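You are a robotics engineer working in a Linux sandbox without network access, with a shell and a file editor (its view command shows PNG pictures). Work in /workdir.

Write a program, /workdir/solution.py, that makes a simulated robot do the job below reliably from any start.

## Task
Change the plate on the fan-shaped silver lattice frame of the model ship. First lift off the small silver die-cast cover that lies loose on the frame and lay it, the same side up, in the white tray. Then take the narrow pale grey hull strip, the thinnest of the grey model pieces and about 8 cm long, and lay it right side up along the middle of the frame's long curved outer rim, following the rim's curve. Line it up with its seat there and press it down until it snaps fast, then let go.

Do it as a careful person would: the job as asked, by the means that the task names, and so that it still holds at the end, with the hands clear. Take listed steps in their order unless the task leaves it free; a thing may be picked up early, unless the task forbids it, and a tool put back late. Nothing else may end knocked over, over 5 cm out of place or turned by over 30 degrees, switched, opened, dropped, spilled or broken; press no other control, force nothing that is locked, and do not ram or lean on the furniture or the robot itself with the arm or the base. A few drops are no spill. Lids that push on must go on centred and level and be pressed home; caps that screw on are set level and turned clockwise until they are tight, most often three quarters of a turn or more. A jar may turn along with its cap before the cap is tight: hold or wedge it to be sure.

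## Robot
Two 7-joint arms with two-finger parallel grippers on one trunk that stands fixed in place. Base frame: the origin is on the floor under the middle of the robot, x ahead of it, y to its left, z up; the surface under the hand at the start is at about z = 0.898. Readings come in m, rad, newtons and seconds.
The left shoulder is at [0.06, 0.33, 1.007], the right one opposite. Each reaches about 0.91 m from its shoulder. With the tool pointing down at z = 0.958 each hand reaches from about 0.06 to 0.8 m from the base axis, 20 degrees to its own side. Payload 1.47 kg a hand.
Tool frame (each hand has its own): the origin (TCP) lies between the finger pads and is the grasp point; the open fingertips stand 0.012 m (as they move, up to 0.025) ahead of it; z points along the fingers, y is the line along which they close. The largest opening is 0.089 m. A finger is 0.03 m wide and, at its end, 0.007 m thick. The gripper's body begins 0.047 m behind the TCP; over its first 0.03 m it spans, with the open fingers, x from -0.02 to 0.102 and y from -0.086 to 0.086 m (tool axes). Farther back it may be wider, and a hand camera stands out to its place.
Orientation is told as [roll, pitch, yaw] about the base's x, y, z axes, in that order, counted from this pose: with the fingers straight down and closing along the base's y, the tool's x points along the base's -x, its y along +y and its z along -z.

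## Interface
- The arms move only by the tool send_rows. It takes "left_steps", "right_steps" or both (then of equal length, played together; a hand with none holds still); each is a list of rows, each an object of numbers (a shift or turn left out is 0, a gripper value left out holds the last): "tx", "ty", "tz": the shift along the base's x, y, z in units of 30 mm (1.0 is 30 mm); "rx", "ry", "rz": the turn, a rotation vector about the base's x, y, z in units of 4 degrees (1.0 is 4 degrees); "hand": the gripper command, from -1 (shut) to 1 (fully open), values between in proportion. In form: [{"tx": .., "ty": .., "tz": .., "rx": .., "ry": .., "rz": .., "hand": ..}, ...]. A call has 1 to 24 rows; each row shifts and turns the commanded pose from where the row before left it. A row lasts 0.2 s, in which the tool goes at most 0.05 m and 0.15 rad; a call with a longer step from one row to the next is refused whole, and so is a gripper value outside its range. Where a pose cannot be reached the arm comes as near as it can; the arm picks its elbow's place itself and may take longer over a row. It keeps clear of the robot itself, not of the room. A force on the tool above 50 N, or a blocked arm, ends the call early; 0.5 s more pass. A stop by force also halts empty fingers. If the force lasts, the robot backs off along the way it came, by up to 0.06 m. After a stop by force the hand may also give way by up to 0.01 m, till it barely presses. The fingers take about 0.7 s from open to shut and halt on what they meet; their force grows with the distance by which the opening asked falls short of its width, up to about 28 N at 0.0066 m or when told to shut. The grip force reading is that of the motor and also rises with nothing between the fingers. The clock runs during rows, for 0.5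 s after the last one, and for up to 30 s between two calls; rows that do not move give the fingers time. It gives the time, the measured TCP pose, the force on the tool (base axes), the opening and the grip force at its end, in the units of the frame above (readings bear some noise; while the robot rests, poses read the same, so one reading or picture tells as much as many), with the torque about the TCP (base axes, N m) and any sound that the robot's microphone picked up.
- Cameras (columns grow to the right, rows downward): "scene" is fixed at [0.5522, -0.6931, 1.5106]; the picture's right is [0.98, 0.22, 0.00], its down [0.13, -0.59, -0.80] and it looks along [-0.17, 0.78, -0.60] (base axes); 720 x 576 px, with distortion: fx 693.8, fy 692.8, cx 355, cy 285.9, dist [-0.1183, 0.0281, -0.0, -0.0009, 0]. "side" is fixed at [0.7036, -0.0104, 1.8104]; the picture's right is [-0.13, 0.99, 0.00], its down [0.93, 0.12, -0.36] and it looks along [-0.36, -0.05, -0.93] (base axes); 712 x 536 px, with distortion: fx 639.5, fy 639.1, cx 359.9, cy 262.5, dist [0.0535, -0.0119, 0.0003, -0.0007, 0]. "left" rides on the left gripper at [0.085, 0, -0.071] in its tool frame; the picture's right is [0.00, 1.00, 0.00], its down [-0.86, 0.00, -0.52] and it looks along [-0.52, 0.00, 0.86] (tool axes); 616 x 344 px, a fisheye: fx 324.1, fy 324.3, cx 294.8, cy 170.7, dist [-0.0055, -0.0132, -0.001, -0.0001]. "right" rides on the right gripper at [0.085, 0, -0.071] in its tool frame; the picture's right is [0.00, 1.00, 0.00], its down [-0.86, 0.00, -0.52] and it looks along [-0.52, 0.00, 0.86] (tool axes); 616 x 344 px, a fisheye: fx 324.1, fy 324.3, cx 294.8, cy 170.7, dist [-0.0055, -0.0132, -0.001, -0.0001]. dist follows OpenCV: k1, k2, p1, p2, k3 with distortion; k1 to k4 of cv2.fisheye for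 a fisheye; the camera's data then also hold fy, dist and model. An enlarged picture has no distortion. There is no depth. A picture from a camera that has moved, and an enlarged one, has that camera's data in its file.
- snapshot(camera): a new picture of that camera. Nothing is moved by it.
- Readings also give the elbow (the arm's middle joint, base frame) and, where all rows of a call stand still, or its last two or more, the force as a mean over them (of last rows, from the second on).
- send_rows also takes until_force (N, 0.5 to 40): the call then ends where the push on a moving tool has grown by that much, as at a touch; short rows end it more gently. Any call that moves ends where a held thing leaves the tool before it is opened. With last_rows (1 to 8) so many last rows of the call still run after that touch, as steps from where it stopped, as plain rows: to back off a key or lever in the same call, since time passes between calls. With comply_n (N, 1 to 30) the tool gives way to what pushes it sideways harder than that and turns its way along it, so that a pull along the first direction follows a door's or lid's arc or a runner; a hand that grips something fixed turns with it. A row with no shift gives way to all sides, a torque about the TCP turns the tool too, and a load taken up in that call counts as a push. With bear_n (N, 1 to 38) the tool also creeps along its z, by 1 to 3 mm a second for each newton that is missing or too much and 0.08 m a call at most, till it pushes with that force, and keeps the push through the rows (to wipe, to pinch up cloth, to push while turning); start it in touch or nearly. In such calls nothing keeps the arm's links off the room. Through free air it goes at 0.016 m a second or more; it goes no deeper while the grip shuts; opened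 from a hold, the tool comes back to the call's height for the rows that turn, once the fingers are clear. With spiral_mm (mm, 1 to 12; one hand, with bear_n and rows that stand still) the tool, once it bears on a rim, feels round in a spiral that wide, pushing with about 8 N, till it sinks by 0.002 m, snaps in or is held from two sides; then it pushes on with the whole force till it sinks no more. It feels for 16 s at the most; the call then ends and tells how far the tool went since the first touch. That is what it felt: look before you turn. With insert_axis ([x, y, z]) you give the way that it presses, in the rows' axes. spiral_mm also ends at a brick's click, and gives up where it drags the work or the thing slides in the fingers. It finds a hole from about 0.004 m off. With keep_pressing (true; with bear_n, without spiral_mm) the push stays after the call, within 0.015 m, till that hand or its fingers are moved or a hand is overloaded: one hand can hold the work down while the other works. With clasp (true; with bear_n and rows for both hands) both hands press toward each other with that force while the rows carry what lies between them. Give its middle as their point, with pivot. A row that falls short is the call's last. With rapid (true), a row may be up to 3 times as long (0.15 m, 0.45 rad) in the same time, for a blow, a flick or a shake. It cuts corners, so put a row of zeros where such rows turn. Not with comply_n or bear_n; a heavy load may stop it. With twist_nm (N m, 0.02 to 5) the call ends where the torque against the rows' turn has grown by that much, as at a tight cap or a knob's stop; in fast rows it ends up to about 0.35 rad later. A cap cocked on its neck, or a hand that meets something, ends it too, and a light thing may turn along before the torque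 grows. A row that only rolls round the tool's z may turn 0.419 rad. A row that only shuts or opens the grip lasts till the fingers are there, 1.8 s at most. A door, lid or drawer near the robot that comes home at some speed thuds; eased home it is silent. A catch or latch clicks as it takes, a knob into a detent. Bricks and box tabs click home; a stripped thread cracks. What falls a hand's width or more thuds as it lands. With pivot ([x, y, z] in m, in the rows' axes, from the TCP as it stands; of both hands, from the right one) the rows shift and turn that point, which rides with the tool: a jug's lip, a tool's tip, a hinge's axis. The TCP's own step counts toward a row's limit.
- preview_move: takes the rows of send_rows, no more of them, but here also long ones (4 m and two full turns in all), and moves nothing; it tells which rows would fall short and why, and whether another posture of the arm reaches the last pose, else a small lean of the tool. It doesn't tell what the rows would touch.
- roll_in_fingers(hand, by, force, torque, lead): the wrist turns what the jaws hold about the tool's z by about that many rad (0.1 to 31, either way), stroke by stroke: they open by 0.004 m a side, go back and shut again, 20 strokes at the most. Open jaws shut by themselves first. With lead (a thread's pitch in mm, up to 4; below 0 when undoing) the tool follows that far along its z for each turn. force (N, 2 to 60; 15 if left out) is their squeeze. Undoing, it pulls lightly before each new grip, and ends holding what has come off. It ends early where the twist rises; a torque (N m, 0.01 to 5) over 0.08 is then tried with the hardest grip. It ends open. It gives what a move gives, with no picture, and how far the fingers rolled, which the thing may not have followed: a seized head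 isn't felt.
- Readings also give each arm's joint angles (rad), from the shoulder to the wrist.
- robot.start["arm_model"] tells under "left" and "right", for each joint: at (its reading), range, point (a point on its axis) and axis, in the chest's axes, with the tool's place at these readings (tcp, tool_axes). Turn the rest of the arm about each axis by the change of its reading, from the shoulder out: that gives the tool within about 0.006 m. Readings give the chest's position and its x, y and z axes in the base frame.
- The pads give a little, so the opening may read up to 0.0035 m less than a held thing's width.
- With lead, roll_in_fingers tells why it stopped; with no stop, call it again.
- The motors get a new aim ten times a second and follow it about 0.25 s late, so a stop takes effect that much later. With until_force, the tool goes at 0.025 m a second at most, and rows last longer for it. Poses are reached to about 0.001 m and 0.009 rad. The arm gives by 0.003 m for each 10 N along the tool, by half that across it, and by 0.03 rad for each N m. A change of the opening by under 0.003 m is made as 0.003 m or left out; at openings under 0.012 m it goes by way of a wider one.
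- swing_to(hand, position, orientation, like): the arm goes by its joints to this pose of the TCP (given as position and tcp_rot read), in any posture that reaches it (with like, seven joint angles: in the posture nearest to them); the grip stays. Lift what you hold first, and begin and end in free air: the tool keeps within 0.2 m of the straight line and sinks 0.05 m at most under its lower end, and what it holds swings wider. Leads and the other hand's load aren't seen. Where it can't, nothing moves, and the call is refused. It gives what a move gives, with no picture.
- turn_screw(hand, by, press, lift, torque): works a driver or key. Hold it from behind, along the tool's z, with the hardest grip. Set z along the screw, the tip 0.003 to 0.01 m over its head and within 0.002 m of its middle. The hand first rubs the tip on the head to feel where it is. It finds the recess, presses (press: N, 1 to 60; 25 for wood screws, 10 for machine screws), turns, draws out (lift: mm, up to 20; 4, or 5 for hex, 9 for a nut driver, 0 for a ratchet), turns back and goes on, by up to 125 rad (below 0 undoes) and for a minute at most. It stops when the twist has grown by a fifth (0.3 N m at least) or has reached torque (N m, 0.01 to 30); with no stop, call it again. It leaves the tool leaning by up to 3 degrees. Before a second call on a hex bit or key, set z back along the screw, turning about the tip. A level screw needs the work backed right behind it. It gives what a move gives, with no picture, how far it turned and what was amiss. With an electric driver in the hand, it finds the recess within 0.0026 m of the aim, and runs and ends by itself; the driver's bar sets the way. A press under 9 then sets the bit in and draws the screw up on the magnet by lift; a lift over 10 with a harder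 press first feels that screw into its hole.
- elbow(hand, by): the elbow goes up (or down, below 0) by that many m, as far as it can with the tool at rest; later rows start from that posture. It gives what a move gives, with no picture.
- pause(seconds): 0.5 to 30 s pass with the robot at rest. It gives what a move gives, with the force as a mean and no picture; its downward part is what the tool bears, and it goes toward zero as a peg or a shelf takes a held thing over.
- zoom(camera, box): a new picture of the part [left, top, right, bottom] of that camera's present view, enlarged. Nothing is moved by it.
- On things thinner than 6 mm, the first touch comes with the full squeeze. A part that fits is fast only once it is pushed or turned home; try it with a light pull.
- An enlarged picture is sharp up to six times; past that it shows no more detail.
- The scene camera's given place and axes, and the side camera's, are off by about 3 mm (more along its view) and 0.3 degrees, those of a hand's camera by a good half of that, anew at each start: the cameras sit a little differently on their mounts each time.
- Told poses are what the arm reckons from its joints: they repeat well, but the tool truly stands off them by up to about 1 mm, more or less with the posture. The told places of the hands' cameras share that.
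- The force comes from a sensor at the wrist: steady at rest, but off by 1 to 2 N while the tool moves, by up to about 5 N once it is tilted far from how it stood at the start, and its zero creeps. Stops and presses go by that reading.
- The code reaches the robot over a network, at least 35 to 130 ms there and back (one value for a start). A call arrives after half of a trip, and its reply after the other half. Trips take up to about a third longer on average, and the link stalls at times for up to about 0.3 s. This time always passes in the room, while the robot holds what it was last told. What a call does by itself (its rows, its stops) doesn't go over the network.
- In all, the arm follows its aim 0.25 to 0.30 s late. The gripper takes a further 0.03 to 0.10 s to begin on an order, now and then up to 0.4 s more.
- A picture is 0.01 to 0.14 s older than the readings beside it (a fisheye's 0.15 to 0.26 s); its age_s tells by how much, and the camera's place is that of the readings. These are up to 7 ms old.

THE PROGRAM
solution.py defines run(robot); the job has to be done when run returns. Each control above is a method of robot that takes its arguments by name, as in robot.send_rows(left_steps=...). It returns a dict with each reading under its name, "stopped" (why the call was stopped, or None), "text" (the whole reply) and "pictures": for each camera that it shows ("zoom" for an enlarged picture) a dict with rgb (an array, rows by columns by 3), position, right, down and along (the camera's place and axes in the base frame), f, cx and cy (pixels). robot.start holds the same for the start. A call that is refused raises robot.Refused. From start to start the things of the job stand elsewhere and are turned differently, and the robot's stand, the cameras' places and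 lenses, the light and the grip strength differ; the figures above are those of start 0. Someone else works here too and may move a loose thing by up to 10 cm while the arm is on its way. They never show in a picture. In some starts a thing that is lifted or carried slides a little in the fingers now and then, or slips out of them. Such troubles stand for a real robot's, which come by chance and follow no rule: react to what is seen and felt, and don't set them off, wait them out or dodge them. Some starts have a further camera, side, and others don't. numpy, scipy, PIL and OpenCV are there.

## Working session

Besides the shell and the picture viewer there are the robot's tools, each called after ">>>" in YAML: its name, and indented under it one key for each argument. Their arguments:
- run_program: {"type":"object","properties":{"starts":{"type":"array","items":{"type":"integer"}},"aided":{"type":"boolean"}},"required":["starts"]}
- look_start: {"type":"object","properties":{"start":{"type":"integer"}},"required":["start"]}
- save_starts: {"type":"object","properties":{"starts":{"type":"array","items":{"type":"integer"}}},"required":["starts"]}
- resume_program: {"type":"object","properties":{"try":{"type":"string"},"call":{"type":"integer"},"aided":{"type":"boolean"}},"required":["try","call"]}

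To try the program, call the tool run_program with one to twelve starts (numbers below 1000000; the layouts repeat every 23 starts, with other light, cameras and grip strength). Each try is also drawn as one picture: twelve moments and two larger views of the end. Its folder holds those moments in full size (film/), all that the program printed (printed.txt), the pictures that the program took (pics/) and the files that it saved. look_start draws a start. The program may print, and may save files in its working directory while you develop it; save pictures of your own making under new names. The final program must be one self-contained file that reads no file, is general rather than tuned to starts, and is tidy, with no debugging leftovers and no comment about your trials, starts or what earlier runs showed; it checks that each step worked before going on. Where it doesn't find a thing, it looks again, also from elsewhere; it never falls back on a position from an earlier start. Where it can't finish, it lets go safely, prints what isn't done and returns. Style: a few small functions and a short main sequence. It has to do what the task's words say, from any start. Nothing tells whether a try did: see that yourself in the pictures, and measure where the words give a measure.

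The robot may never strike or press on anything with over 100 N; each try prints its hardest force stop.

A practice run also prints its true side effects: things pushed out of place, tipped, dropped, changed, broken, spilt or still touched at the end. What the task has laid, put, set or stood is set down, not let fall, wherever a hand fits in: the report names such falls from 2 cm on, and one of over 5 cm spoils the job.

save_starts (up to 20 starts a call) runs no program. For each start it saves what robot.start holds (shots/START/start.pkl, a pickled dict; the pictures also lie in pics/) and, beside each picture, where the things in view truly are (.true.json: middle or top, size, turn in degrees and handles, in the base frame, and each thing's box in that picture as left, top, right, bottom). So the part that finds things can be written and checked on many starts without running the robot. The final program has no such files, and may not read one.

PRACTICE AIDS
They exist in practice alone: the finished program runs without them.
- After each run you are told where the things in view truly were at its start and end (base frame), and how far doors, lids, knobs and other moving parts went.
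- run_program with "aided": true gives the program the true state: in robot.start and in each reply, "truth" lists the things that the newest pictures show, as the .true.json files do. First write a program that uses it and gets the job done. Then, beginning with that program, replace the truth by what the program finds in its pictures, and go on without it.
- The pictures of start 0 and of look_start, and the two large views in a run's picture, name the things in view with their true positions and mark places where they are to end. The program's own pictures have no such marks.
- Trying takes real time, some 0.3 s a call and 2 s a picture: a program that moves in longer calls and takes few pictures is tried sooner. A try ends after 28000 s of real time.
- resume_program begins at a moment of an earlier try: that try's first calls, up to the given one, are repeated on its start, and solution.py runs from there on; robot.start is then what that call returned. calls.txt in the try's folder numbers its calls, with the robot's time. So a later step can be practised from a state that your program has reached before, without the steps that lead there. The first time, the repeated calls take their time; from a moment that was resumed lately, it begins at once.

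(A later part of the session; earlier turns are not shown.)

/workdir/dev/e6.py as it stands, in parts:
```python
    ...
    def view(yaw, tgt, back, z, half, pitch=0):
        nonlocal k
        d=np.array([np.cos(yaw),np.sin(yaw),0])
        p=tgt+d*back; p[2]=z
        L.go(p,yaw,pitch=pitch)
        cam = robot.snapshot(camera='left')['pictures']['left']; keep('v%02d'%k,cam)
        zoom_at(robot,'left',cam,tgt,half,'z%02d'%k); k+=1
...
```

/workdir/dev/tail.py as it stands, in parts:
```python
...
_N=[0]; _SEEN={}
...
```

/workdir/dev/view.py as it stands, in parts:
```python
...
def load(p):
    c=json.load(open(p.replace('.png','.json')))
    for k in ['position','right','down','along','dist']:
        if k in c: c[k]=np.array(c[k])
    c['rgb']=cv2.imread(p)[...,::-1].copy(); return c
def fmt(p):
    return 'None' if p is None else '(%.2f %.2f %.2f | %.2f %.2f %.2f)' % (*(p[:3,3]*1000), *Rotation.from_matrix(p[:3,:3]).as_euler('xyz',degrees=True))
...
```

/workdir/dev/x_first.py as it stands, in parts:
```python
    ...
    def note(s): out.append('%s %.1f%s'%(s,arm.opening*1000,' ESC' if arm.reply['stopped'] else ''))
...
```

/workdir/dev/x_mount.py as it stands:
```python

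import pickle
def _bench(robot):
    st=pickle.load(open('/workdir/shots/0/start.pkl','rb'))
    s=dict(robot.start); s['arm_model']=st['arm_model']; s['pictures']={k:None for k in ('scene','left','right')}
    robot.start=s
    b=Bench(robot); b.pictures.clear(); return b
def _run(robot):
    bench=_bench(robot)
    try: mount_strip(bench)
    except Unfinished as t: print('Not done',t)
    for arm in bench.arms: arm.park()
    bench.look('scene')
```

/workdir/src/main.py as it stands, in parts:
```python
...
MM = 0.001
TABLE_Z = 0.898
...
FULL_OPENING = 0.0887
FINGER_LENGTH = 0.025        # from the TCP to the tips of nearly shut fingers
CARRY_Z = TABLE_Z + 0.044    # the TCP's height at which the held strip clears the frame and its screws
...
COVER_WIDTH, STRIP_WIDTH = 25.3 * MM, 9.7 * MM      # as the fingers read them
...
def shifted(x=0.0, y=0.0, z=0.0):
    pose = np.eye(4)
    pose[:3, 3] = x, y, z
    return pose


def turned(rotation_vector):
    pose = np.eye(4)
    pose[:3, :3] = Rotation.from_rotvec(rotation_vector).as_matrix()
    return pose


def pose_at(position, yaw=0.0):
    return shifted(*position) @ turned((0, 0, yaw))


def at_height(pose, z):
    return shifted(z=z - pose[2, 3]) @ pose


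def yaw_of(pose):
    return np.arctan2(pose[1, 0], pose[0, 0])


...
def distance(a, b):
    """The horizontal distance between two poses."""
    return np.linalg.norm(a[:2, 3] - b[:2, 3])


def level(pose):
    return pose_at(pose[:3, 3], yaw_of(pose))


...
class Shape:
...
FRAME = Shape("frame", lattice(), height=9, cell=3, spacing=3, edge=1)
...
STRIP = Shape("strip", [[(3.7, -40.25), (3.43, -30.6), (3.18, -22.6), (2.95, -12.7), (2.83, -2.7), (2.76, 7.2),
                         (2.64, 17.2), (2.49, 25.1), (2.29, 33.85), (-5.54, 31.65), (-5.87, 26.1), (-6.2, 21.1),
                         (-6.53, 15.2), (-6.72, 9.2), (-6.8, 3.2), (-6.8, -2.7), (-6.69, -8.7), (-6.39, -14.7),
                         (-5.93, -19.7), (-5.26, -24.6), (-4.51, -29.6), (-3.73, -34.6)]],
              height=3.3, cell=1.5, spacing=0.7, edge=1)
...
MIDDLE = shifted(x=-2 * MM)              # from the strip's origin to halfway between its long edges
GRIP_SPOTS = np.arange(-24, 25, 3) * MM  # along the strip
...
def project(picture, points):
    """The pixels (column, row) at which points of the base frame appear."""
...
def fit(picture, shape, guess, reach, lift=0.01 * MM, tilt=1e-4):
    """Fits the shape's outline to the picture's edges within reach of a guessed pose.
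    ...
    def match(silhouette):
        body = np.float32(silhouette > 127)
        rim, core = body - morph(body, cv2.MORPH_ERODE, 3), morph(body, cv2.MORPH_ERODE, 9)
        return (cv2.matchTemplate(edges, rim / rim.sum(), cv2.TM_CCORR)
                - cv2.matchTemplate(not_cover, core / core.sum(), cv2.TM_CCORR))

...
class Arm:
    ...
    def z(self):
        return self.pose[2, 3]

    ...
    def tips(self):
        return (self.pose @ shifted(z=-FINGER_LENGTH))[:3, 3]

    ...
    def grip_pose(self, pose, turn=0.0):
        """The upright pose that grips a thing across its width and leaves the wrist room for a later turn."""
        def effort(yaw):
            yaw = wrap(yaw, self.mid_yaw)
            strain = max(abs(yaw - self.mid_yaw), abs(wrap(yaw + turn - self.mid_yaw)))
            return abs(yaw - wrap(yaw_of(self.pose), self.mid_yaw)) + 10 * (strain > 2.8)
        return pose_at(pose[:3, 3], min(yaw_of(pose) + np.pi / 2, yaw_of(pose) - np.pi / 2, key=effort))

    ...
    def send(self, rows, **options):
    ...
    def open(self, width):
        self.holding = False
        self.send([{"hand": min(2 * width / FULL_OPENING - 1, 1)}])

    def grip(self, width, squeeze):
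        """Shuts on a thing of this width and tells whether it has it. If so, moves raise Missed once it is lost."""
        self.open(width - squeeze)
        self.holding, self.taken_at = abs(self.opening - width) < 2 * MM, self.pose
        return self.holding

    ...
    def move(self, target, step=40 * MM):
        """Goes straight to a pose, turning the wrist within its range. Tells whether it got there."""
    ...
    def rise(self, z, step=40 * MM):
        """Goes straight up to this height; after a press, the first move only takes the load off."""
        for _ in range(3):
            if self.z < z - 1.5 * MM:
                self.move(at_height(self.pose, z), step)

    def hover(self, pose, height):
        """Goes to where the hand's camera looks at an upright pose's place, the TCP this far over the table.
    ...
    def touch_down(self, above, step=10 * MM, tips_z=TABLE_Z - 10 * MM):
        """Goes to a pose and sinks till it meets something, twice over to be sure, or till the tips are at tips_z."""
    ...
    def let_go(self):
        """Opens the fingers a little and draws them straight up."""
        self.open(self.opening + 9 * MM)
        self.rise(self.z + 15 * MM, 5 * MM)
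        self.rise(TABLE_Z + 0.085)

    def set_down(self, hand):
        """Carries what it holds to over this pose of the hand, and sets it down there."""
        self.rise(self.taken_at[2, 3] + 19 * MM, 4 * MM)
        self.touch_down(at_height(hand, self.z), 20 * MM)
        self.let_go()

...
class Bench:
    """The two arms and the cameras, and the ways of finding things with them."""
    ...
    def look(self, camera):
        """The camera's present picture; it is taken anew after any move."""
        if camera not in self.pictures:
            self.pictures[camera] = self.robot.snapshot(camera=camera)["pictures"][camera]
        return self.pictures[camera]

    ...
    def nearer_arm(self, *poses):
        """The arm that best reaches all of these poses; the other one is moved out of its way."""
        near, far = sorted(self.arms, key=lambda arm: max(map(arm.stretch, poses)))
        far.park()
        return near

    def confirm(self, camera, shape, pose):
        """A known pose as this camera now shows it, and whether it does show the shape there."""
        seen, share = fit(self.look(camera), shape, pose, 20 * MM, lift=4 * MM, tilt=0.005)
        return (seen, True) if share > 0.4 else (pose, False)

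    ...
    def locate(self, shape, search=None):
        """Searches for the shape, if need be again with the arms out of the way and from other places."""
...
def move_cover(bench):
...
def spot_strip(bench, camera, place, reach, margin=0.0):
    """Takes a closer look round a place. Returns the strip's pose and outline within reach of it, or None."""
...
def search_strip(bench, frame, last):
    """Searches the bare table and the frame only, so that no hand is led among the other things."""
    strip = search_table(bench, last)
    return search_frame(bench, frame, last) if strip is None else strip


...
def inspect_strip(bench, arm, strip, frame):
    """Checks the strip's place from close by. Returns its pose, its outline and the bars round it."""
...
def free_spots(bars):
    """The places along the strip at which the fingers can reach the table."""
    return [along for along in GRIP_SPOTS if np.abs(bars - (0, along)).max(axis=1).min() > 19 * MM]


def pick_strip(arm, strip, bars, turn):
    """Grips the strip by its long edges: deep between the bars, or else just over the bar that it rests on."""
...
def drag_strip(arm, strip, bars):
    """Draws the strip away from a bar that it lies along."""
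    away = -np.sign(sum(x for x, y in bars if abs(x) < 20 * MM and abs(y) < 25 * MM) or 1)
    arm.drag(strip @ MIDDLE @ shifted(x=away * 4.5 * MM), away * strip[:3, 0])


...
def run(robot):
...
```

View /tmp/a.png

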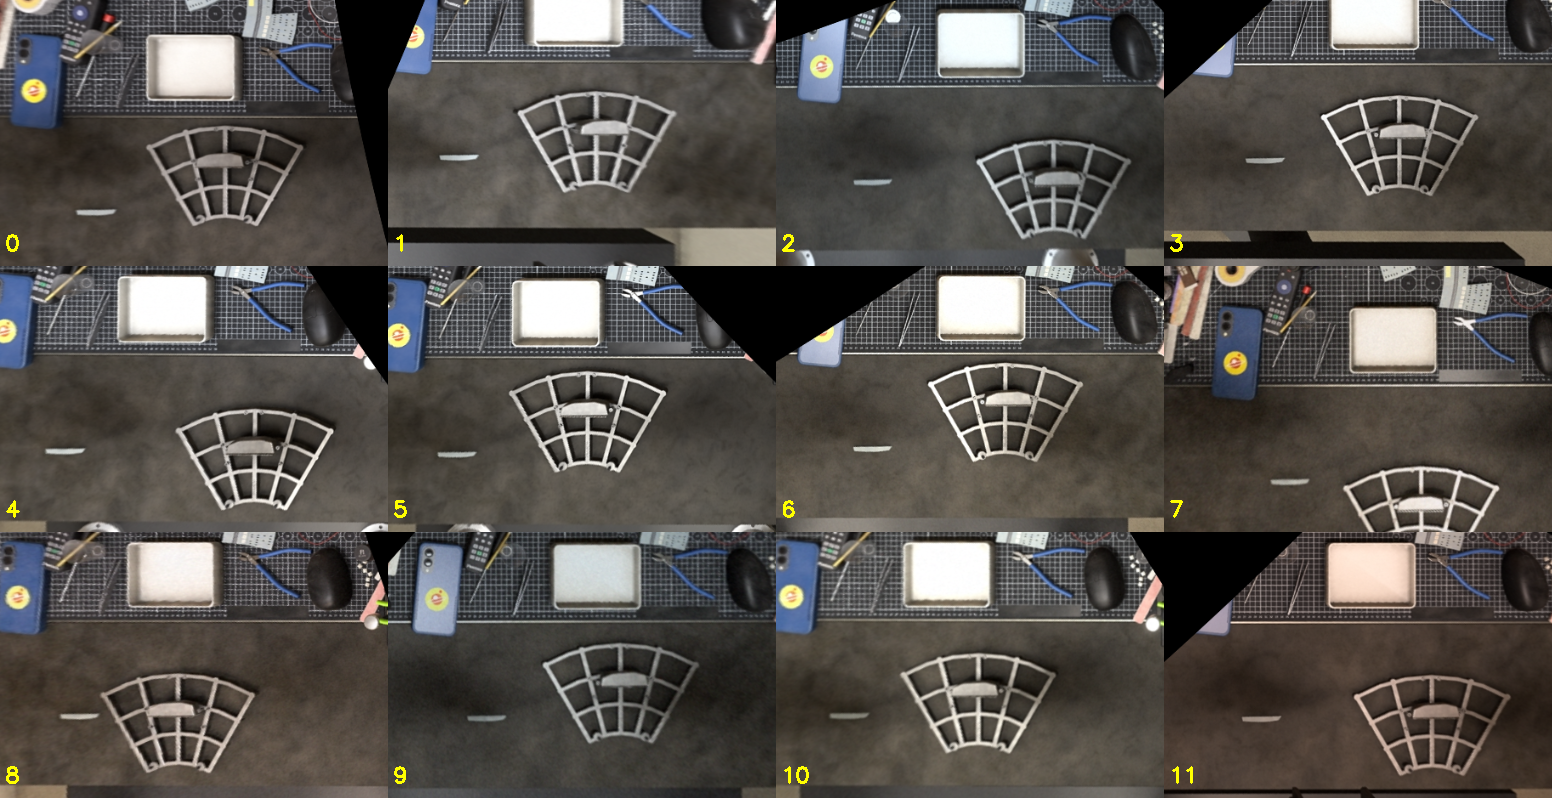

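```bash
cd /workdir; cat dev/x_fallen.py dev/x_drop.py | head -150; cat build.sh; cat dev/ed.py; cat dev/withhome.sh
```

```text
import pickle, zlib
def truth(bench):
    for c in ('left','right'): bench.look(c)
    return _SEEN['narrow hull strip']
def keep(p): return {k:v for k,v in p.items() if k!='grey'}
def _run(robot):
    bench=Bench(robot); rng=np.random.default_rng(zlib.crc32(robot.start['pictures']['scene']['rgb'].tobytes()))
    move_cover(bench)
    frame = bench.locate(FRAME); home=strip=bench.locate(STRIP, lambda: search_strip(bench, frame))
    arm=bench.nearer_arm(frame,home); data=[]
    for k in range(12):
        try:
            try:
                held,shape=pick_strip(bench,arm,strip,frame); note='picked'
            except Missed:
                if arm.held_width: raise
                note='UNSEEN'; f,_=bench.confirm(arm.side,FRAME,frame)
                spot,clear=grip_spot(strip@shifted(x=2*MM),f); arm.open(16*MM)
                arm.move(at_height(arm.grip_pose(spot), TABLE_Z + FINGER_LENGTH + 20 * MM), 10 * MM); arm.touch_down(); arm.grip(STRIP_WIDTH, 3.7 * MM)
            note+=' depth %.1f op %.1f'%((arm.tips[2]-TABLE_Z)*1000,arm.opening*1000)
            arm.rise(arm.z+19*MM,4*MM)
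            if _SEEN['narrow hull strip'][0][2]>0.9225 or abs(_SEEN['narrow hull strip'][2]-90)<80:
                arm.set_down(arm.grip_pose(home)); note+=' -> home %s'%(truth(bench),); kind='home'
            else:
                kind=rng.choice(['sight','seat','any','any'])
                place={'sight':frame@shifted(x=-33*MM),'seat':frame@SEAT@shifted(*rng.uniform(-7,7,2)*MM),
                       'any':frame@shifted(rng.uniform(-0.12,0),rng.uniform(-0.02,0.13))@turned((0,0,rng.normal()*0.6))}[kind]
                hand=at_height(arm.grip_pose(place@turned((0,0,rng.normal()*0.1))),arm.z)
                arm.move(hand,20*MM)
                tip=hand@shifted(z=-FINGER_LENGTH)
                arm.move(shifted(z=4*MM)@tip@turned((rng.choice([-0.5,0,0.5]),0,0))@shifted(z=FINGER_LENGTH))
                arm.open(30*MM)
        except Missed:
            note+=' MISSED op %.1f'%(arm.opening*1000); kind='slip'
        arm.let_go(); arm.open(FULL_OPENING); arm.hover(level(arm.pose),0.12)
        c,yaw,tilt=truth(bench); strip=pose_at(c,np.radians(yaw+90)); hand=arm.pose
        frame=bench.locate(FRAME); entry=dict(truth=(c,yaw,tilt),frame=frame,side=arm.side,hand=hand,kind=kind,full={},zoom={})
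        for cam in bench.cameras:
            entry['full'][cam]=keep(bench.look(cam))
            if cam in ('scene','side',arm.side): entry['zoom'][cam]=keep(bench.zoom(cam,strip))
        arm.open(24*MM); arm.hover(arm.grip_pose(strip),0.058)
        entry['full']['near']=keep(bench.look(arm.side)); entry['zoom']['near']=keep(bench.zoom(arm.side,strip))
        data.append(entry); print('##',k,note,'|',kind,(c,yaw,tilt))
        pickle.dump(data,open('fallen.pkl','wb'))


# ======================================================== experiment: drop the cover
import json as _json
def _truth(r,name):
    for t in r.get('truth',[]):
        if t['name']==name and 'centre' in t: return t
def _run(robot):
    bench=Bench(robot); arm=bench.arms[1]; bench.arms[0].park()
    T=lambda n:[t for t in robot.start['truth'] if t['name']==n][0]
    frame=np.array(T('metal ship frame')['centre']); tray=np.array(T('parts tray')['top'])
    rim=frame[0]+0.091; wall=tray[0]-0.058
    c=T('die-cast hull cover'); rec=[]
    def pick(c):
        for k in range(3):
            yaw=min((np.radians(c['yaw'])+i*np.pi for i in (-1,0,1)),key=lambda y:abs(y+0.9))
            arm.open(40*MM); arm.rise(0.965)
            g=pose_at((*c['centre'][:2],c['centre'][2]+0.010+FINGER_LENGTH+4*MM),yaw)
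            arm.move(at_height(g,0.975)); arm.move(g,10*MM)
            arm.touch_down(TABLE_Z-5*MM); z=arm.z; arm.rise(arm.z+2.5*MM); arm.open(0)
            op=arm.opening
            arm.rise(max(OVER_WALLS_Z,arm.z+0.02),6*MM)
            c=_truth(arm.reply,'die-cast hull cover') or c
            print('PICK touch %.1f op %.1f -> %.1f'%(z*1000,op*1000,arm.opening*1000),c['centre'],c['yaw'],c['tilt'])
            if arm.opening>0.005: return c
        return None
    rng=np.random.default_rng(int(frame[0]*1e4))
    drops=[(rim+d,frame[1]+rng.uniform(-0.01,0.04)) for d in (-0.03,-0.01,0.008,0.03)]+[(wall+d,tray[1]+rng.uniform(-0.03,0.01)) for d in (-0.035,-0.012,-0.003,0.008,0.03)]
    for x,y in drops:
        c=pick(c)
        if c is None: break
        if c['tilt']>3:
            arm.move(pose_at((tray[0],tray[1],arm.z),-np.pi/2)); arm.touch_down(TABLE_Z); arm.let_go()
            r=robot.snapshot(camera='right'); c=_truth(r,'die-cast hull cover'); print('RESET',c['centre'],c['yaw'],c['tilt'])
            c=pick(c)
            if c is None: break
        arm.move(pose_at((x,y,OVER_WALLS_Z),rng.uniform(-0.2,0.4))); arm.open(34*MM); arm.rise(1.0); arm.open(FULL_OPENING)
        arm.move(pose_at((x-0.02,y+0.02,1.04),-np.pi/2))
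        r=robot.snapshot(camera='right'); c=_truth(r,'die-cast hull cover')
        print('DROP rim%+.0f wall%+.0f'%((x-rim)*1000,(x-wall)*1000),c['centre'],c['yaw'],c['tilt'],c['foot_top_z'])
        arm.zoom(pose_at(c['centre']))
        rec.append(c)
    _json.dump(rec,open('drops.json','w'))
#!/bin/sh
cd /workdir
cat src/a_vision.py src/b_arm.py src/c_task.py > src/main.py
if [ "$1" = final ]; then cp src/main.py solution.py; else cat src/main.py dev/tail.py $1 > solution.py; fi
python3 -m py_compile solution.py && wc -l solution.py
import re
def sub(s,old,new):
    assert s.count(old)==1,(s.count(old),old); return s.replace(old,new)
def fn(s,name,new):
    m=re.search(r'^def %s\(.*?(?=^def |^# ---|^class |\Z)'%name,s,re.S|re.M); return s[:m.start()]+(new.strip('\n')+'\n\n\n' if new else '')+s[m.end():]
a=open('/workdir/src/a_vision.py').read(); b=open('/workdir/src/b_arm.py').read(); c=open('/workdir/src/c_task.py').read()
def save():
    for n,s in (('a_vision',a),('b_arm',b),('c_task',c)): open('/workdir/src/%s.py'%n,'w').write(s.rstrip('\n')+'\n')
#!/bin/sh
# withhome.sh homeX homeY armIndex   (resume right after a loss)
cd /workdir; ./build.sh "dev/x_mount.py $4"
sed -i "s/    strip = home = bench.locate(STRIP, lambda: search_strip(bench, frame, frame))/    home, arm = pose_at(($1, $2, 0.9), 0), bench.arms[$3]; arm.let_go(); arm.open(FULL_OPENING); arm.hover(level(arm.pose), 0.12)/" solution.py; grep -c "home, arm = pose_at" solution.py
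```

```bash
cd /workdir; python3 - <<'E'
import re,glob,subprocess
runs=sorted(p.split('/')[1] for p in glob.glob('runs/0[5-8]*/log.txt'))
out=subprocess.run(['python3','dev/rounds.py',*runs],capture_output=True,text=True).stdout
cur=None
for l in out.splitlines():
    if re.match(r'\d+_start',l): cur=l.split()[0]; continue
    m=re.match(r'(\d+) ([LR]) \((.*?)\) z(-?\d+) op',l)
    if m and int(m[4])>=3: print(cur,l)
E
```

```text
051_start46 207 R (427,-9,10|-88,177) z9 op7.2 1s 
051_start46 233 R (420,-9,7|-86,165) z9 op8.8 17s 
051_start46 296 R (475,-114,8|-75,169) z9 op8.8 15s 
051_start48 188 R (401,-214,10|-94,177) z9 op8.4 16s 
051_start48 315 R (443,-200,9|-91,167) z9 op9.1 15s 
051_start48 378 R (431,-166,8|-120,159) z9 op8.7 LOST 6s 
051_start51 80 L (477,-66,10|5,178) z10 op10.0 EMPTY 4s 
051_start51 106 L (477,-66,10|4,177) z9 op8.4 15s 
051_start51 202 L (446,20,10|101,14) z11 op6.0 EMPTY 2s 
051_start51 228 L (443,19,10|95,14) z10 op5.6 EMPTY 1s 
051_start51 254 L (443,19,10|94,14) z11 op5.2 EMPTY 1s 
051_start51 280 L (443,19,10|93,14) z11 op5.6 EMPTY STOP@280 1s 
051_start51 307 L (442,17,10|88,2) z10 op7.6 1s 
051_start51 334 L (442,17,10|89,2) z11 op6.8 EMPTY 1s 
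051_start51 360 L (443,18,10|88,14) z10 op4.8 EMPTY 2s 
051_start53 81 R (387,-151,1|-90,0) z10 op7.3 EMPTY 1s 
051_start53 108 R (387,-151,1|-90,0) z10 op5.9 EMPTY 1s 
051_start53 135 R (387,-151,1|-90,0) z10 op5.9 EMPTY 1s 
051_start53 162 R (387,-151,1|-90,0) z10 op5.6 EMPTY 1s 
051_start53 189 R (387,-151,1|-90,0) z10 op6.9 EMPTY 1s 
051_start53 216 R (387,-151,1|-90,0) z10 op5.6 EMPTY 1s 
051_start53 243 R (387,-151,1|-90,0) z10 op5.3 EMPTY 1s 
051_start53 270 R (388,-151,1|-90,0) z10 op5.6 EMPTY 1s 
051_start53 297 R (388,-151,1|-90,0) z10 op7.3 EMPTY 1s 
051_start53 324 R (388,-151,1|-90,0) z10 op5.9 EMPTY 1s 
051_start53 351 R (388,-151,1|-90,0) z10 op5.6 EMPTY 1s 
052_start53 14 R (387,-151,1|-90,0) z10 op6.9 EMPTY 1s 
052_start53 54 R (387,-152,1|-91,0) z10 op5.9 EMPTY 1s 
053_start53 14 R (387,-151,1|-90,0) z10 op5.3 EMPTY 1s drag 
054_start51 15 L (472,-41,10|56,177) z9 op8.4 15s 
054_start51 179 L (400,191,14|90,84) z14 op11.6 EMPTY 4s Not done it did not snap into its seat 
055_start0 238 L (394,-25,10|-69,177) z9 op8.8 14s 
055_start0 277 L (348,136,5|90,90) z4 op10.1 EMPTY 5s 
056_start0 204 L (351,124,7|-90,83) z3 op10.8 EMPTY 5s brush brush 
056_start0 264 L (350,129,5|-90,80) z3 op10.8 EMPTY 5s 
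062_start27 115 R (364,-75,9|120,167) z8 op8.8 LOST 6s 
062_start27 200 R (364,-71,10|111,166) z9 op8.8 13s 
062_start27 243 R (366,-74,9|122,167) z9 op8.8 LOST 6s 
062_start27 287 R (363,-74,9|113,167) z8 op5.9 EMPTY 1s drag 
062_start27 327 R (362,-74,10|115,177) z8 op8.5 LOST 6s Not done: snapping the strip onto the rim (it did not snap into its seat). 
062_start3 75 R (532,-77,6|-105,15) z8 op8.0 LOST 6s 
063_start27 93 R (441,-70,9|-140,13) z8 op8.8 LOST 6s 
067_start75 79 R (558,-102,12|-90,0) z9 op9.2 15s 
067_start79 127 L (399,198,1|-90,0) z7 op5.6 EMPTY 1s 
067_start80 155 R (389,-52,10|118,164) z9 op9.2 14s 
070_start72 74 R (501,-36,11|-95,165) z8 op8.7 
070_start72 122 R (452,-20,8|-157,168) z9 op8.4 14s 
072_start79 19 L (479,-57,9|-96,18) z9 op9.6 LOST 6s 
072_start79 203 L (401,46,10|90,178) z9 op9.2 13s 
077_start95 84 R (525,-100,10|-88,178) z9 op9.2 15s 
078_start27 307 R (446,-163,9|-94,12) z9 op8.8 16s 
078_start30 94 R (354,-117,10|-93,14) z9 op8.8 14s 
078_start7 104 R (359,-158,9|-87,167) z10 op5.6 EMPTY 1s drag 
078_start7 143 R (356,-159,9|-96,166) z10 op8.8 15s 
078_start72 151 R (506,-42,11|-92,2) z8 op8.7 15s 
078_start72 259 R (452,-18,10|115,177) z8 op8.4 14s 
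082_start1 193 L (556,-55,9|-93,12) z10 op5.4 EMPTY 1s drag 
082_start1 229 L (548,-54,9|-90,12) z10 op6.5 EMPTY LOST 1s drag 
082_start1 265 L (555,-54,9|-95,12) z10 op5.4 EMPTY 1s drag 
082_start1 301 L (552,-55,9|-94,12) z10 op5.4 EMPTY 1s drag 
082_start1 337 L (553,-55,9|-91,12) z10 op5.4 EMPTY 1s drag 
082_start1 374 L (560,-58,9|-92,12) z10 op6.5 EMPTY 1s STOP@394 drag 
082_start1 410 L (562,-58,10|-90,8) z11 op5.4 EMPTY LOST 1s drag 
082_start1 446 L (564,-58,10|-91,1) z10 op7.5 1s drag 
082_start1 482 L (557,-56,10|-63,16) z11 op6.5 EMPTY 2s drag 
082_start1 519 L (561,-53,9|-70,21) z8 op9.2 
083_start95 26 R (566,-101,12|-89,0) z9 op9.5 15s 
084_start2 113 R (475,-194,11|-89,0) z9 op9.7 pop 9s 
084_start2 141 R (491,-170,1|-85,178) z10 op5.9 EMPTY 1s thud drag 
084_start2 183 R (385,-165,8|70,14) z9 op8.6 13s 
085_start1 73 L (538,-61,8|-108,165) z8 op9.2 14s 
085_start106 70 L (452,-84,7|-131,11) z9 op8.5 LOST 4s 
085_start106 91 L (462,-84,9|-121,10) z9 op8.5 LOST 13s 
085_start79 95 L (512,-52,12|-87,0) z9 op9.6 15s 
085_start79 161 L (473,-54,10|-90,178) z10 op6.7 1s thud drag Not done: snapping the strip onto the rim (the strip is nowhere to be seen). 
085_start95 129 R (504,-14,8|-112,25) z11 op5.9 EMPTY 1s drag 
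085_start95 178 R (518,-21,7|-121,24) z11 op5.9 EMPTY 1s drag 
085_start95 226 R (512,-15,7|-130,166) z10 op7.2 1s drag 
085_start95 272 R (515,-16,7|-118,165) z11 op5.9 EMPTY 2s drag Not done: snapping the strip onto the rim (it is not seen to sit fast in its seat). 
```

```bash
cd /workdir; python3 - <<'E'
exec(open('dev/view.py').read())
# best full-frame hand pictures from run 79
best_=[]
for p in sorted(glob.glob('runs/085_start79/pics/*_left.png'))[30:70]:
    pic=load(p)
    if abs(pic['position'][0]-0.44)<0.12 and abs(pic['position'][1]+0.05)<0.15 and pic['position'][2]>1.08: print(p,pic['position'].round(3),pic['along'].round(2))
for p in sorted(glob.glob('runs/085_start79/pics/*_zoom.png'))[:0]: print(p)
E
ls runs/085_start79/pics/*side.png | head -3; cat dev/x_map.py | head -30; ls runs | head -30 | tr '\n' ' '
```

```text
runs/085_start79/pics/396_left.png [ 0.424 -0.046  1.09 ] [ 0.51 -0.01 -0.86]
runs/085_start79/pics/417_left.png [ 0.344 -0.039  1.089] [ 0.52 -0.06 -0.85]
runs/085_start79/pics/437_left.png [ 0.501 -0.191  1.09 ] [-0.45  0.26 -0.85]
runs/085_start79/pics/000_side.png
runs/085_start79/pics/026_side.png
runs/085_start79/pics/060_side.png

def _run(robot):
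    arm=Arm.__new__(Arm); arm.robot=robot; arm.side='left'; arm.pictures={}; arm.reply=robot.start; arm.heard=''; arm.held_width=None; arm.mid_yaw=2.4
    arm.send([{}])
    out=[]
    import pickle
    base=pose_at((0.567,-0.0474,0.936),np.radians(91.4))
    arm.move(at_height(base,0.940))
    pts=[(x,y) for x in np.arange(-2.1,2.2,0.7) for y in np.arange(-2.1,2.2,0.7) if np.hypot(x,y)<2.3]
    pts.sort(key=lambda p:-np.hypot(*p))
    for k,(x,y) in enumerate(pts):
        arm.move(shifted(x*MM,y*MM)@base)
        arm.send([{'tz':-1/30}]*7,until_force=2.5)
        a=arm.pose; fa=arm.reply['left_contact_force']
        arm.send([{}]*3,bear_n=5)
        if k==0: open('reply.txt','w').write(str([k for k in arm.reply])+'\n'+arm.reply['text'])
        out.append((a,fa,arm.pose,arm.reply['left_contact_force'],arm.snapped))
        if arm.snapped: break
        while arm.z<0.9352: arm.send([{'tz':float((0.9365-arm.z)/0.03)}])
    pickle.dump(out,open('map.pkl','wb'))
    if not arm.snapped:
        arm.move(shifted(-0.027,0,0.007)@base)
        robot.zoom(camera='left',box=[157,171,417,301])
002_start0 003_start0 004_start0 005_start0 006_start0 007_start0 008_start0 009_start0 010_start0 011_start0 012_start0 013_start0 014_start0 015_start1 015_start2 015_start3 015_start4 016_start1 016_start2 016_start3 016_start5 016_start6 016_start7 017_start0 017_start2 017_start5 018_start0 018_start2 018_start5 019_start1 
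```

```bash
cd /workdir; python3 - <<'E'
exec(open('dev/view.py').read())
pic=load('runs/085_start79/pics/396_left.png')
fr,sh=fit(pic,FRAME,pose_at((0.529,-0.05,0.907),0),0.02,lift=0.004,tilt=0.005); print(fmt(fr),sh)
s=5
X=np.arange(15,-190,-1/s); Y=np.arange(150,-150,-1/s)
G=np.stack(np.broadcast_arrays(X[:,None]*MM,Y[None,:]*MM,0.001),-1)@fr[:3,:3].T+fr[:3,3]
px=project(pic,G).astype(np.float32)
im=cv2.remap(pic['rgb'][...,::-1],px[...,0],px[...,1],cv2.INTER_CUBIC)
for x in range(0,-190,-20): cv2.putText(im,str(x),(2,int((15-x)*s)+4),0,0.5,(0,255,255),1); cv2.line(im,(40,int((15-x)*s)),(55,int((15-x)*s)),(0,255,255))
for y in range(140,-150,-20): cv2.putText(im,str(y),(int((150-y)*s)-10,14),0,0.5,(0,255,255),1)
cv2.imwrite('/tmp/a.png',im)
E
```

```text
(527.10 -50.57 907.43 | -0.03 0.01 -0.35) 0.9625
```

View /tmp/a.png

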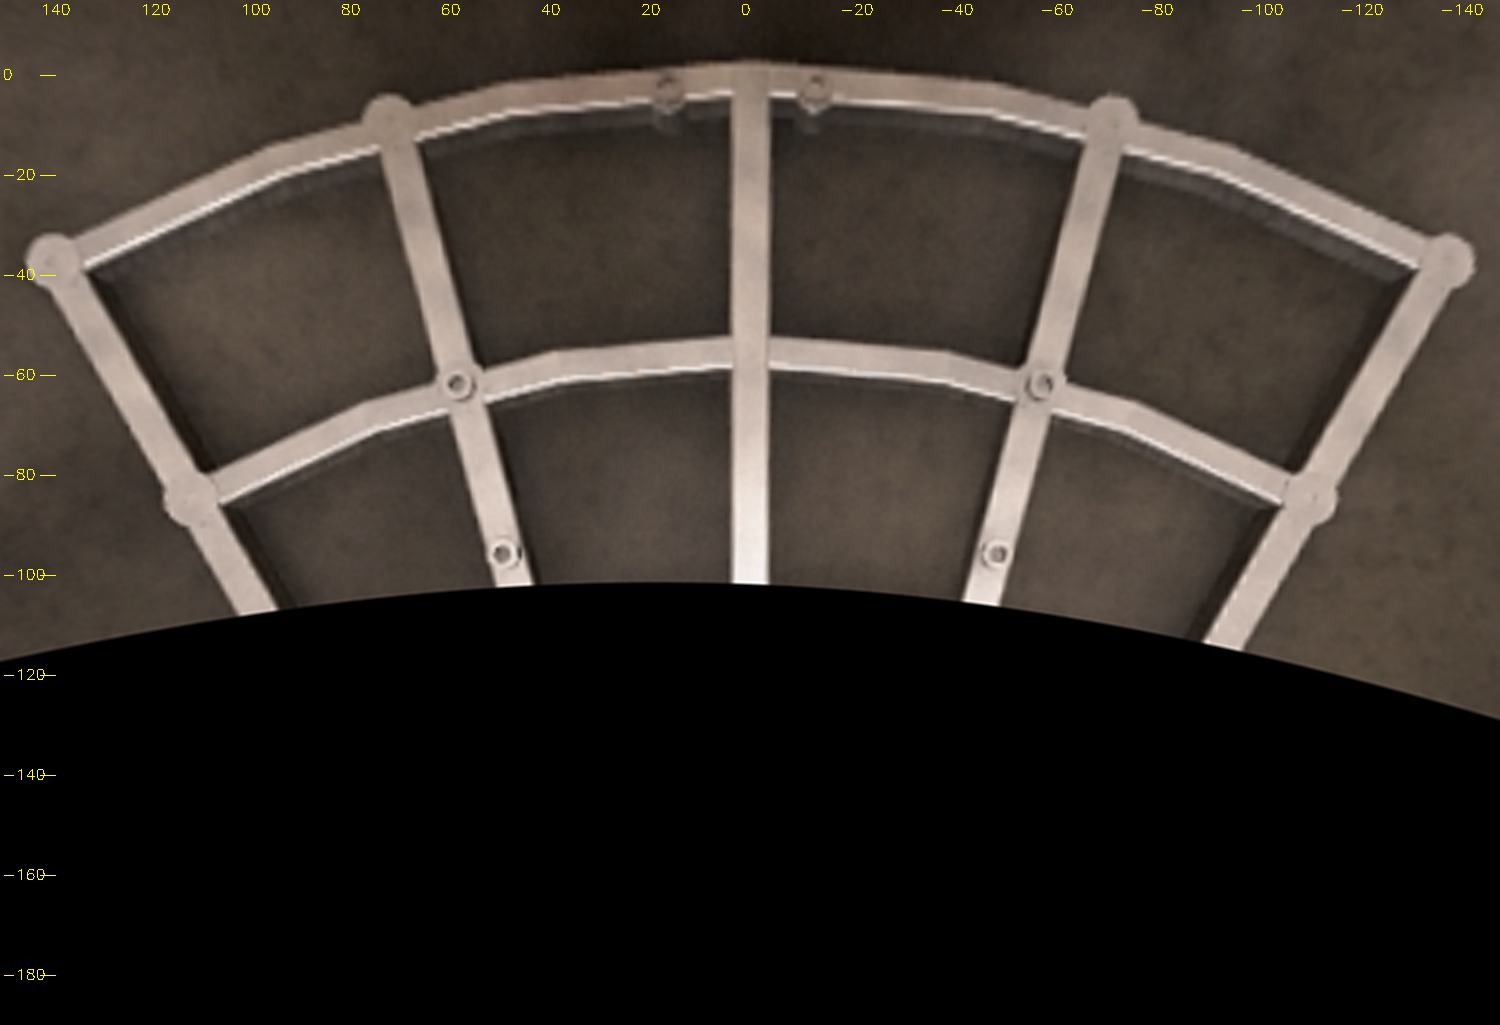

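```bash
cd /workdir; cat > dev/x_lattice.py <<'E'

# ======================================================== experiment: pick off the lattice
import zlib
BOSSES = np.array([(-2.5, 16.9, 0), (-2.5, -13.1, 0), (-62, 58, 0), (-62, -58, 0), (-96, 49.5, 0), (-96, -49.5, 0)]) * MM
def rel(points, strip, frame):
    return (points @ frame[:3, :3].T + frame[:3, 3] - (strip @ MIDDLE)[:3, 3]) @ strip[:3, :2]
def truth(bench, arm):
    bench.look(arm.side)
    return _SEEN['narrow hull strip']
def spots_on_frame(bars, bosses):
    under = [y for x, y in bars if abs(x) < 5 * MM and abs(y) < 37 * MM]
    raised = np.clip(2 * np.median(under or [0]), -27 * MM, 27 * MM)
    def cost(c):
        b, s = np.abs(bars - (0, c)), np.abs(bosses - (0, c))
        lands = np.any((np.abs(b[:, 0] - 12.5 * MM) < 3.5 * MM) & (b[:, 1] < 14 * MM))
        return abs(c - raised) + 30 * MM * np.any(s.max(axis=1) < 20 * MM) + 40 * MM * (not lands)
    return sorted(np.arange(-42, 43, 3) * MM, key=cost), under, raised
def attempt(bench, arm, strip, frame, home, n):
    hand = arm.grip_pose(strip, yaw_of(frame) - yaw_of(strip)); arm.open(24 * MM)
    found = None
    for height in (0.058, 0.11):
        arm.hover(hand, height)
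        if found := spot_strip(bench, arm.side, strip, 25 * MM): break
    if not found: return 'UNSEEN'
    strip, shape = found; f = bench.confirm(arm.side, FRAME, frame)[0]
    bars, bosses = rel(FRAME.points, strip, f), rel(BOSSES, strip, f)
    free = free_spots(bars); spots, under, raised = spots_on_frame(bars, bosses)
    if free: c = min(free, key=abs); note = 'free %d' % (c * 1000)
    elif not under and n % 2:
        drag_strip(arm, strip, bars); return 'drag'
    else:
        ordered = [spots[0]]
        for s in spots:
            if min(abs(s - o) for o in ordered) > 11 * MM: ordered.append(s)
        c = ordered[n % 3]; note = 'under %s c %d' % ('%d..%d' % (min(under) * 1000, max(under) * 1000) if under else '-', c * 1000)
        near = bosses[np.argmin(np.abs(bosses - (0, c)).max(axis=1))] - (0, c)
        if np.abs(near).max() < 0.025: note += ' boss(%d,%d)' % tuple(near * 1000)
    spot = strip @ MIDDLE @ shifted(y=c); unloaded = arm.load
    if len(free) < len(GRIP_SPOTS): arm.open(19 * MM)
    arm.touch_down(at_height(arm.grip_pose(spot, yaw_of(frame) - yaw_of(strip)), TABLE_Z + FINGER_LENGTH + 20 * MM))
    arm.send([{"tz": -0.6 * MM / 0.03}])
    note += ' z%.1f' % ((arm.tips[2] - TABLE_Z) * 1000)
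    arm.grip(STRIP_WIDTH, 3.7 * MM); g = arm.reply[f'{arm.side}_grip_force']
    note += ' op%.1f g%.0f' % (arm.opening * 1000, g)
    if g < 8 or arm.opening > 12.5 * MM: arm.holding = False; return note + ' EMPTY'
    arm.holding = True
    try:
        arm.rise(arm.z + 19 * MM, 4 * MM)
        note += ' up op%.1f load%.1f' % (arm.opening * 1000, arm.load - unloaded)
        if arm.load > unloaded + 1.7: arm.set_down(arm.taken_at); return note + ' FRAME'
        arm.set_down(arm.grip_pose(home))
    except Missed: return note + ' LOST'
    return note + ' HOME'
def _run(robot):
    bench=Bench(robot); rng=np.random.default_rng(zlib.crc32(robot.start['pictures']['scene']['rgb'].tobytes())+SEED)
    move_cover(bench)
    frame = bench.locate(FRAME); home=bench.locate(STRIP, lambda: search_strip(bench, frame, frame))
    arm=bench.nearer_arm(frame,home); arm.hover(arm.grip_pose(home),0.12); out=open('res.txt','w'); t0=arm.reply['clock']
    def state():
        c,yaw,tilt=truth(bench,arm); fc,fy,_=_SEEN['metal ship frame']
        f=pose_at((*fc[:2],TABLE_Z+FRAME.height),np.radians(fy+90))@shifted(x=0.0905)
        r=(np.array(c)-f[:3,3])@f[:3,:3]
        return pose_at(c,np.radians(yaw+90)),f,'(%d,%d,%d|%d,%d)'%(r[0]*1000,r[1]*1000,c[2]*1000-898,yaw,tilt),tilt
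    def say(s): print('##',s); out.write(s+'\n'); out.flush()
    for k in range(DROPS):
        for n in range(7):
            strip,frame,T,tilt=state()
            if distance(strip,home)<0.06 and strip[2,3]<0.901: break
            N=_N[0]
            try: note=attempt(bench,arm,strip,frame,home,n)
            except Missed: note='MISSED'
            say('  %d try%d %s %s'%(N,n,T,note))
            if not note.endswith('HOME'): arm.let_go(); arm.open(FULL_OPENING); arm.hover(level(arm.pose),0.12)
        else:
            say('GIVEN UP'); return
        try:
            strip,shape,bars=inspect_strip(bench,arm,strip,frame); pick_strip(arm,strip,bars,yaw_of(frame)-yaw_of(strip)); arm.rise(CARRY_Z,4*MM)
            kind=rng.choice(['sight','seat','way'],p=[0.25,0.15,0.6])
            sight=frame@shifted(x=-33*MM)
            place={'sight':sight@shifted(*rng.normal(size=2)*5*MM),'seat':frame@shifted(rng.uniform(-0.03,0.005),rng.normal()*0.005),
                   'way':shifted(*(home-sight)[:3,3]/distance(home,sight)*rng.uniform(0,0.13)+np.append(rng.normal(size=2)*8*MM,0))@sight}[kind]
            hand=at_height(arm.grip_pose(place@turned((0,0,rng.normal()*0.3))),CARRY_Z)
            arm.move(hand,20*MM)
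            arm.move(shifted(z=4*MM)@hand@shifted(z=-FINGER_LENGTH)@turned((rng.choice([-0.5,0,0.5]),0,0))@shifted(z=FINGER_LENGTH))
            arm.open(30*MM)
        except Missed: kind='slip'
        arm.let_go(); arm.open(FULL_OPENING); arm.hover(level(arm.pose),0.12)
        say('drop %d %s'%(k,kind))
SEED,DROPS=0,9
E
./build.sh dev/x_lattice.py
```

```text
1016 solution.py
```

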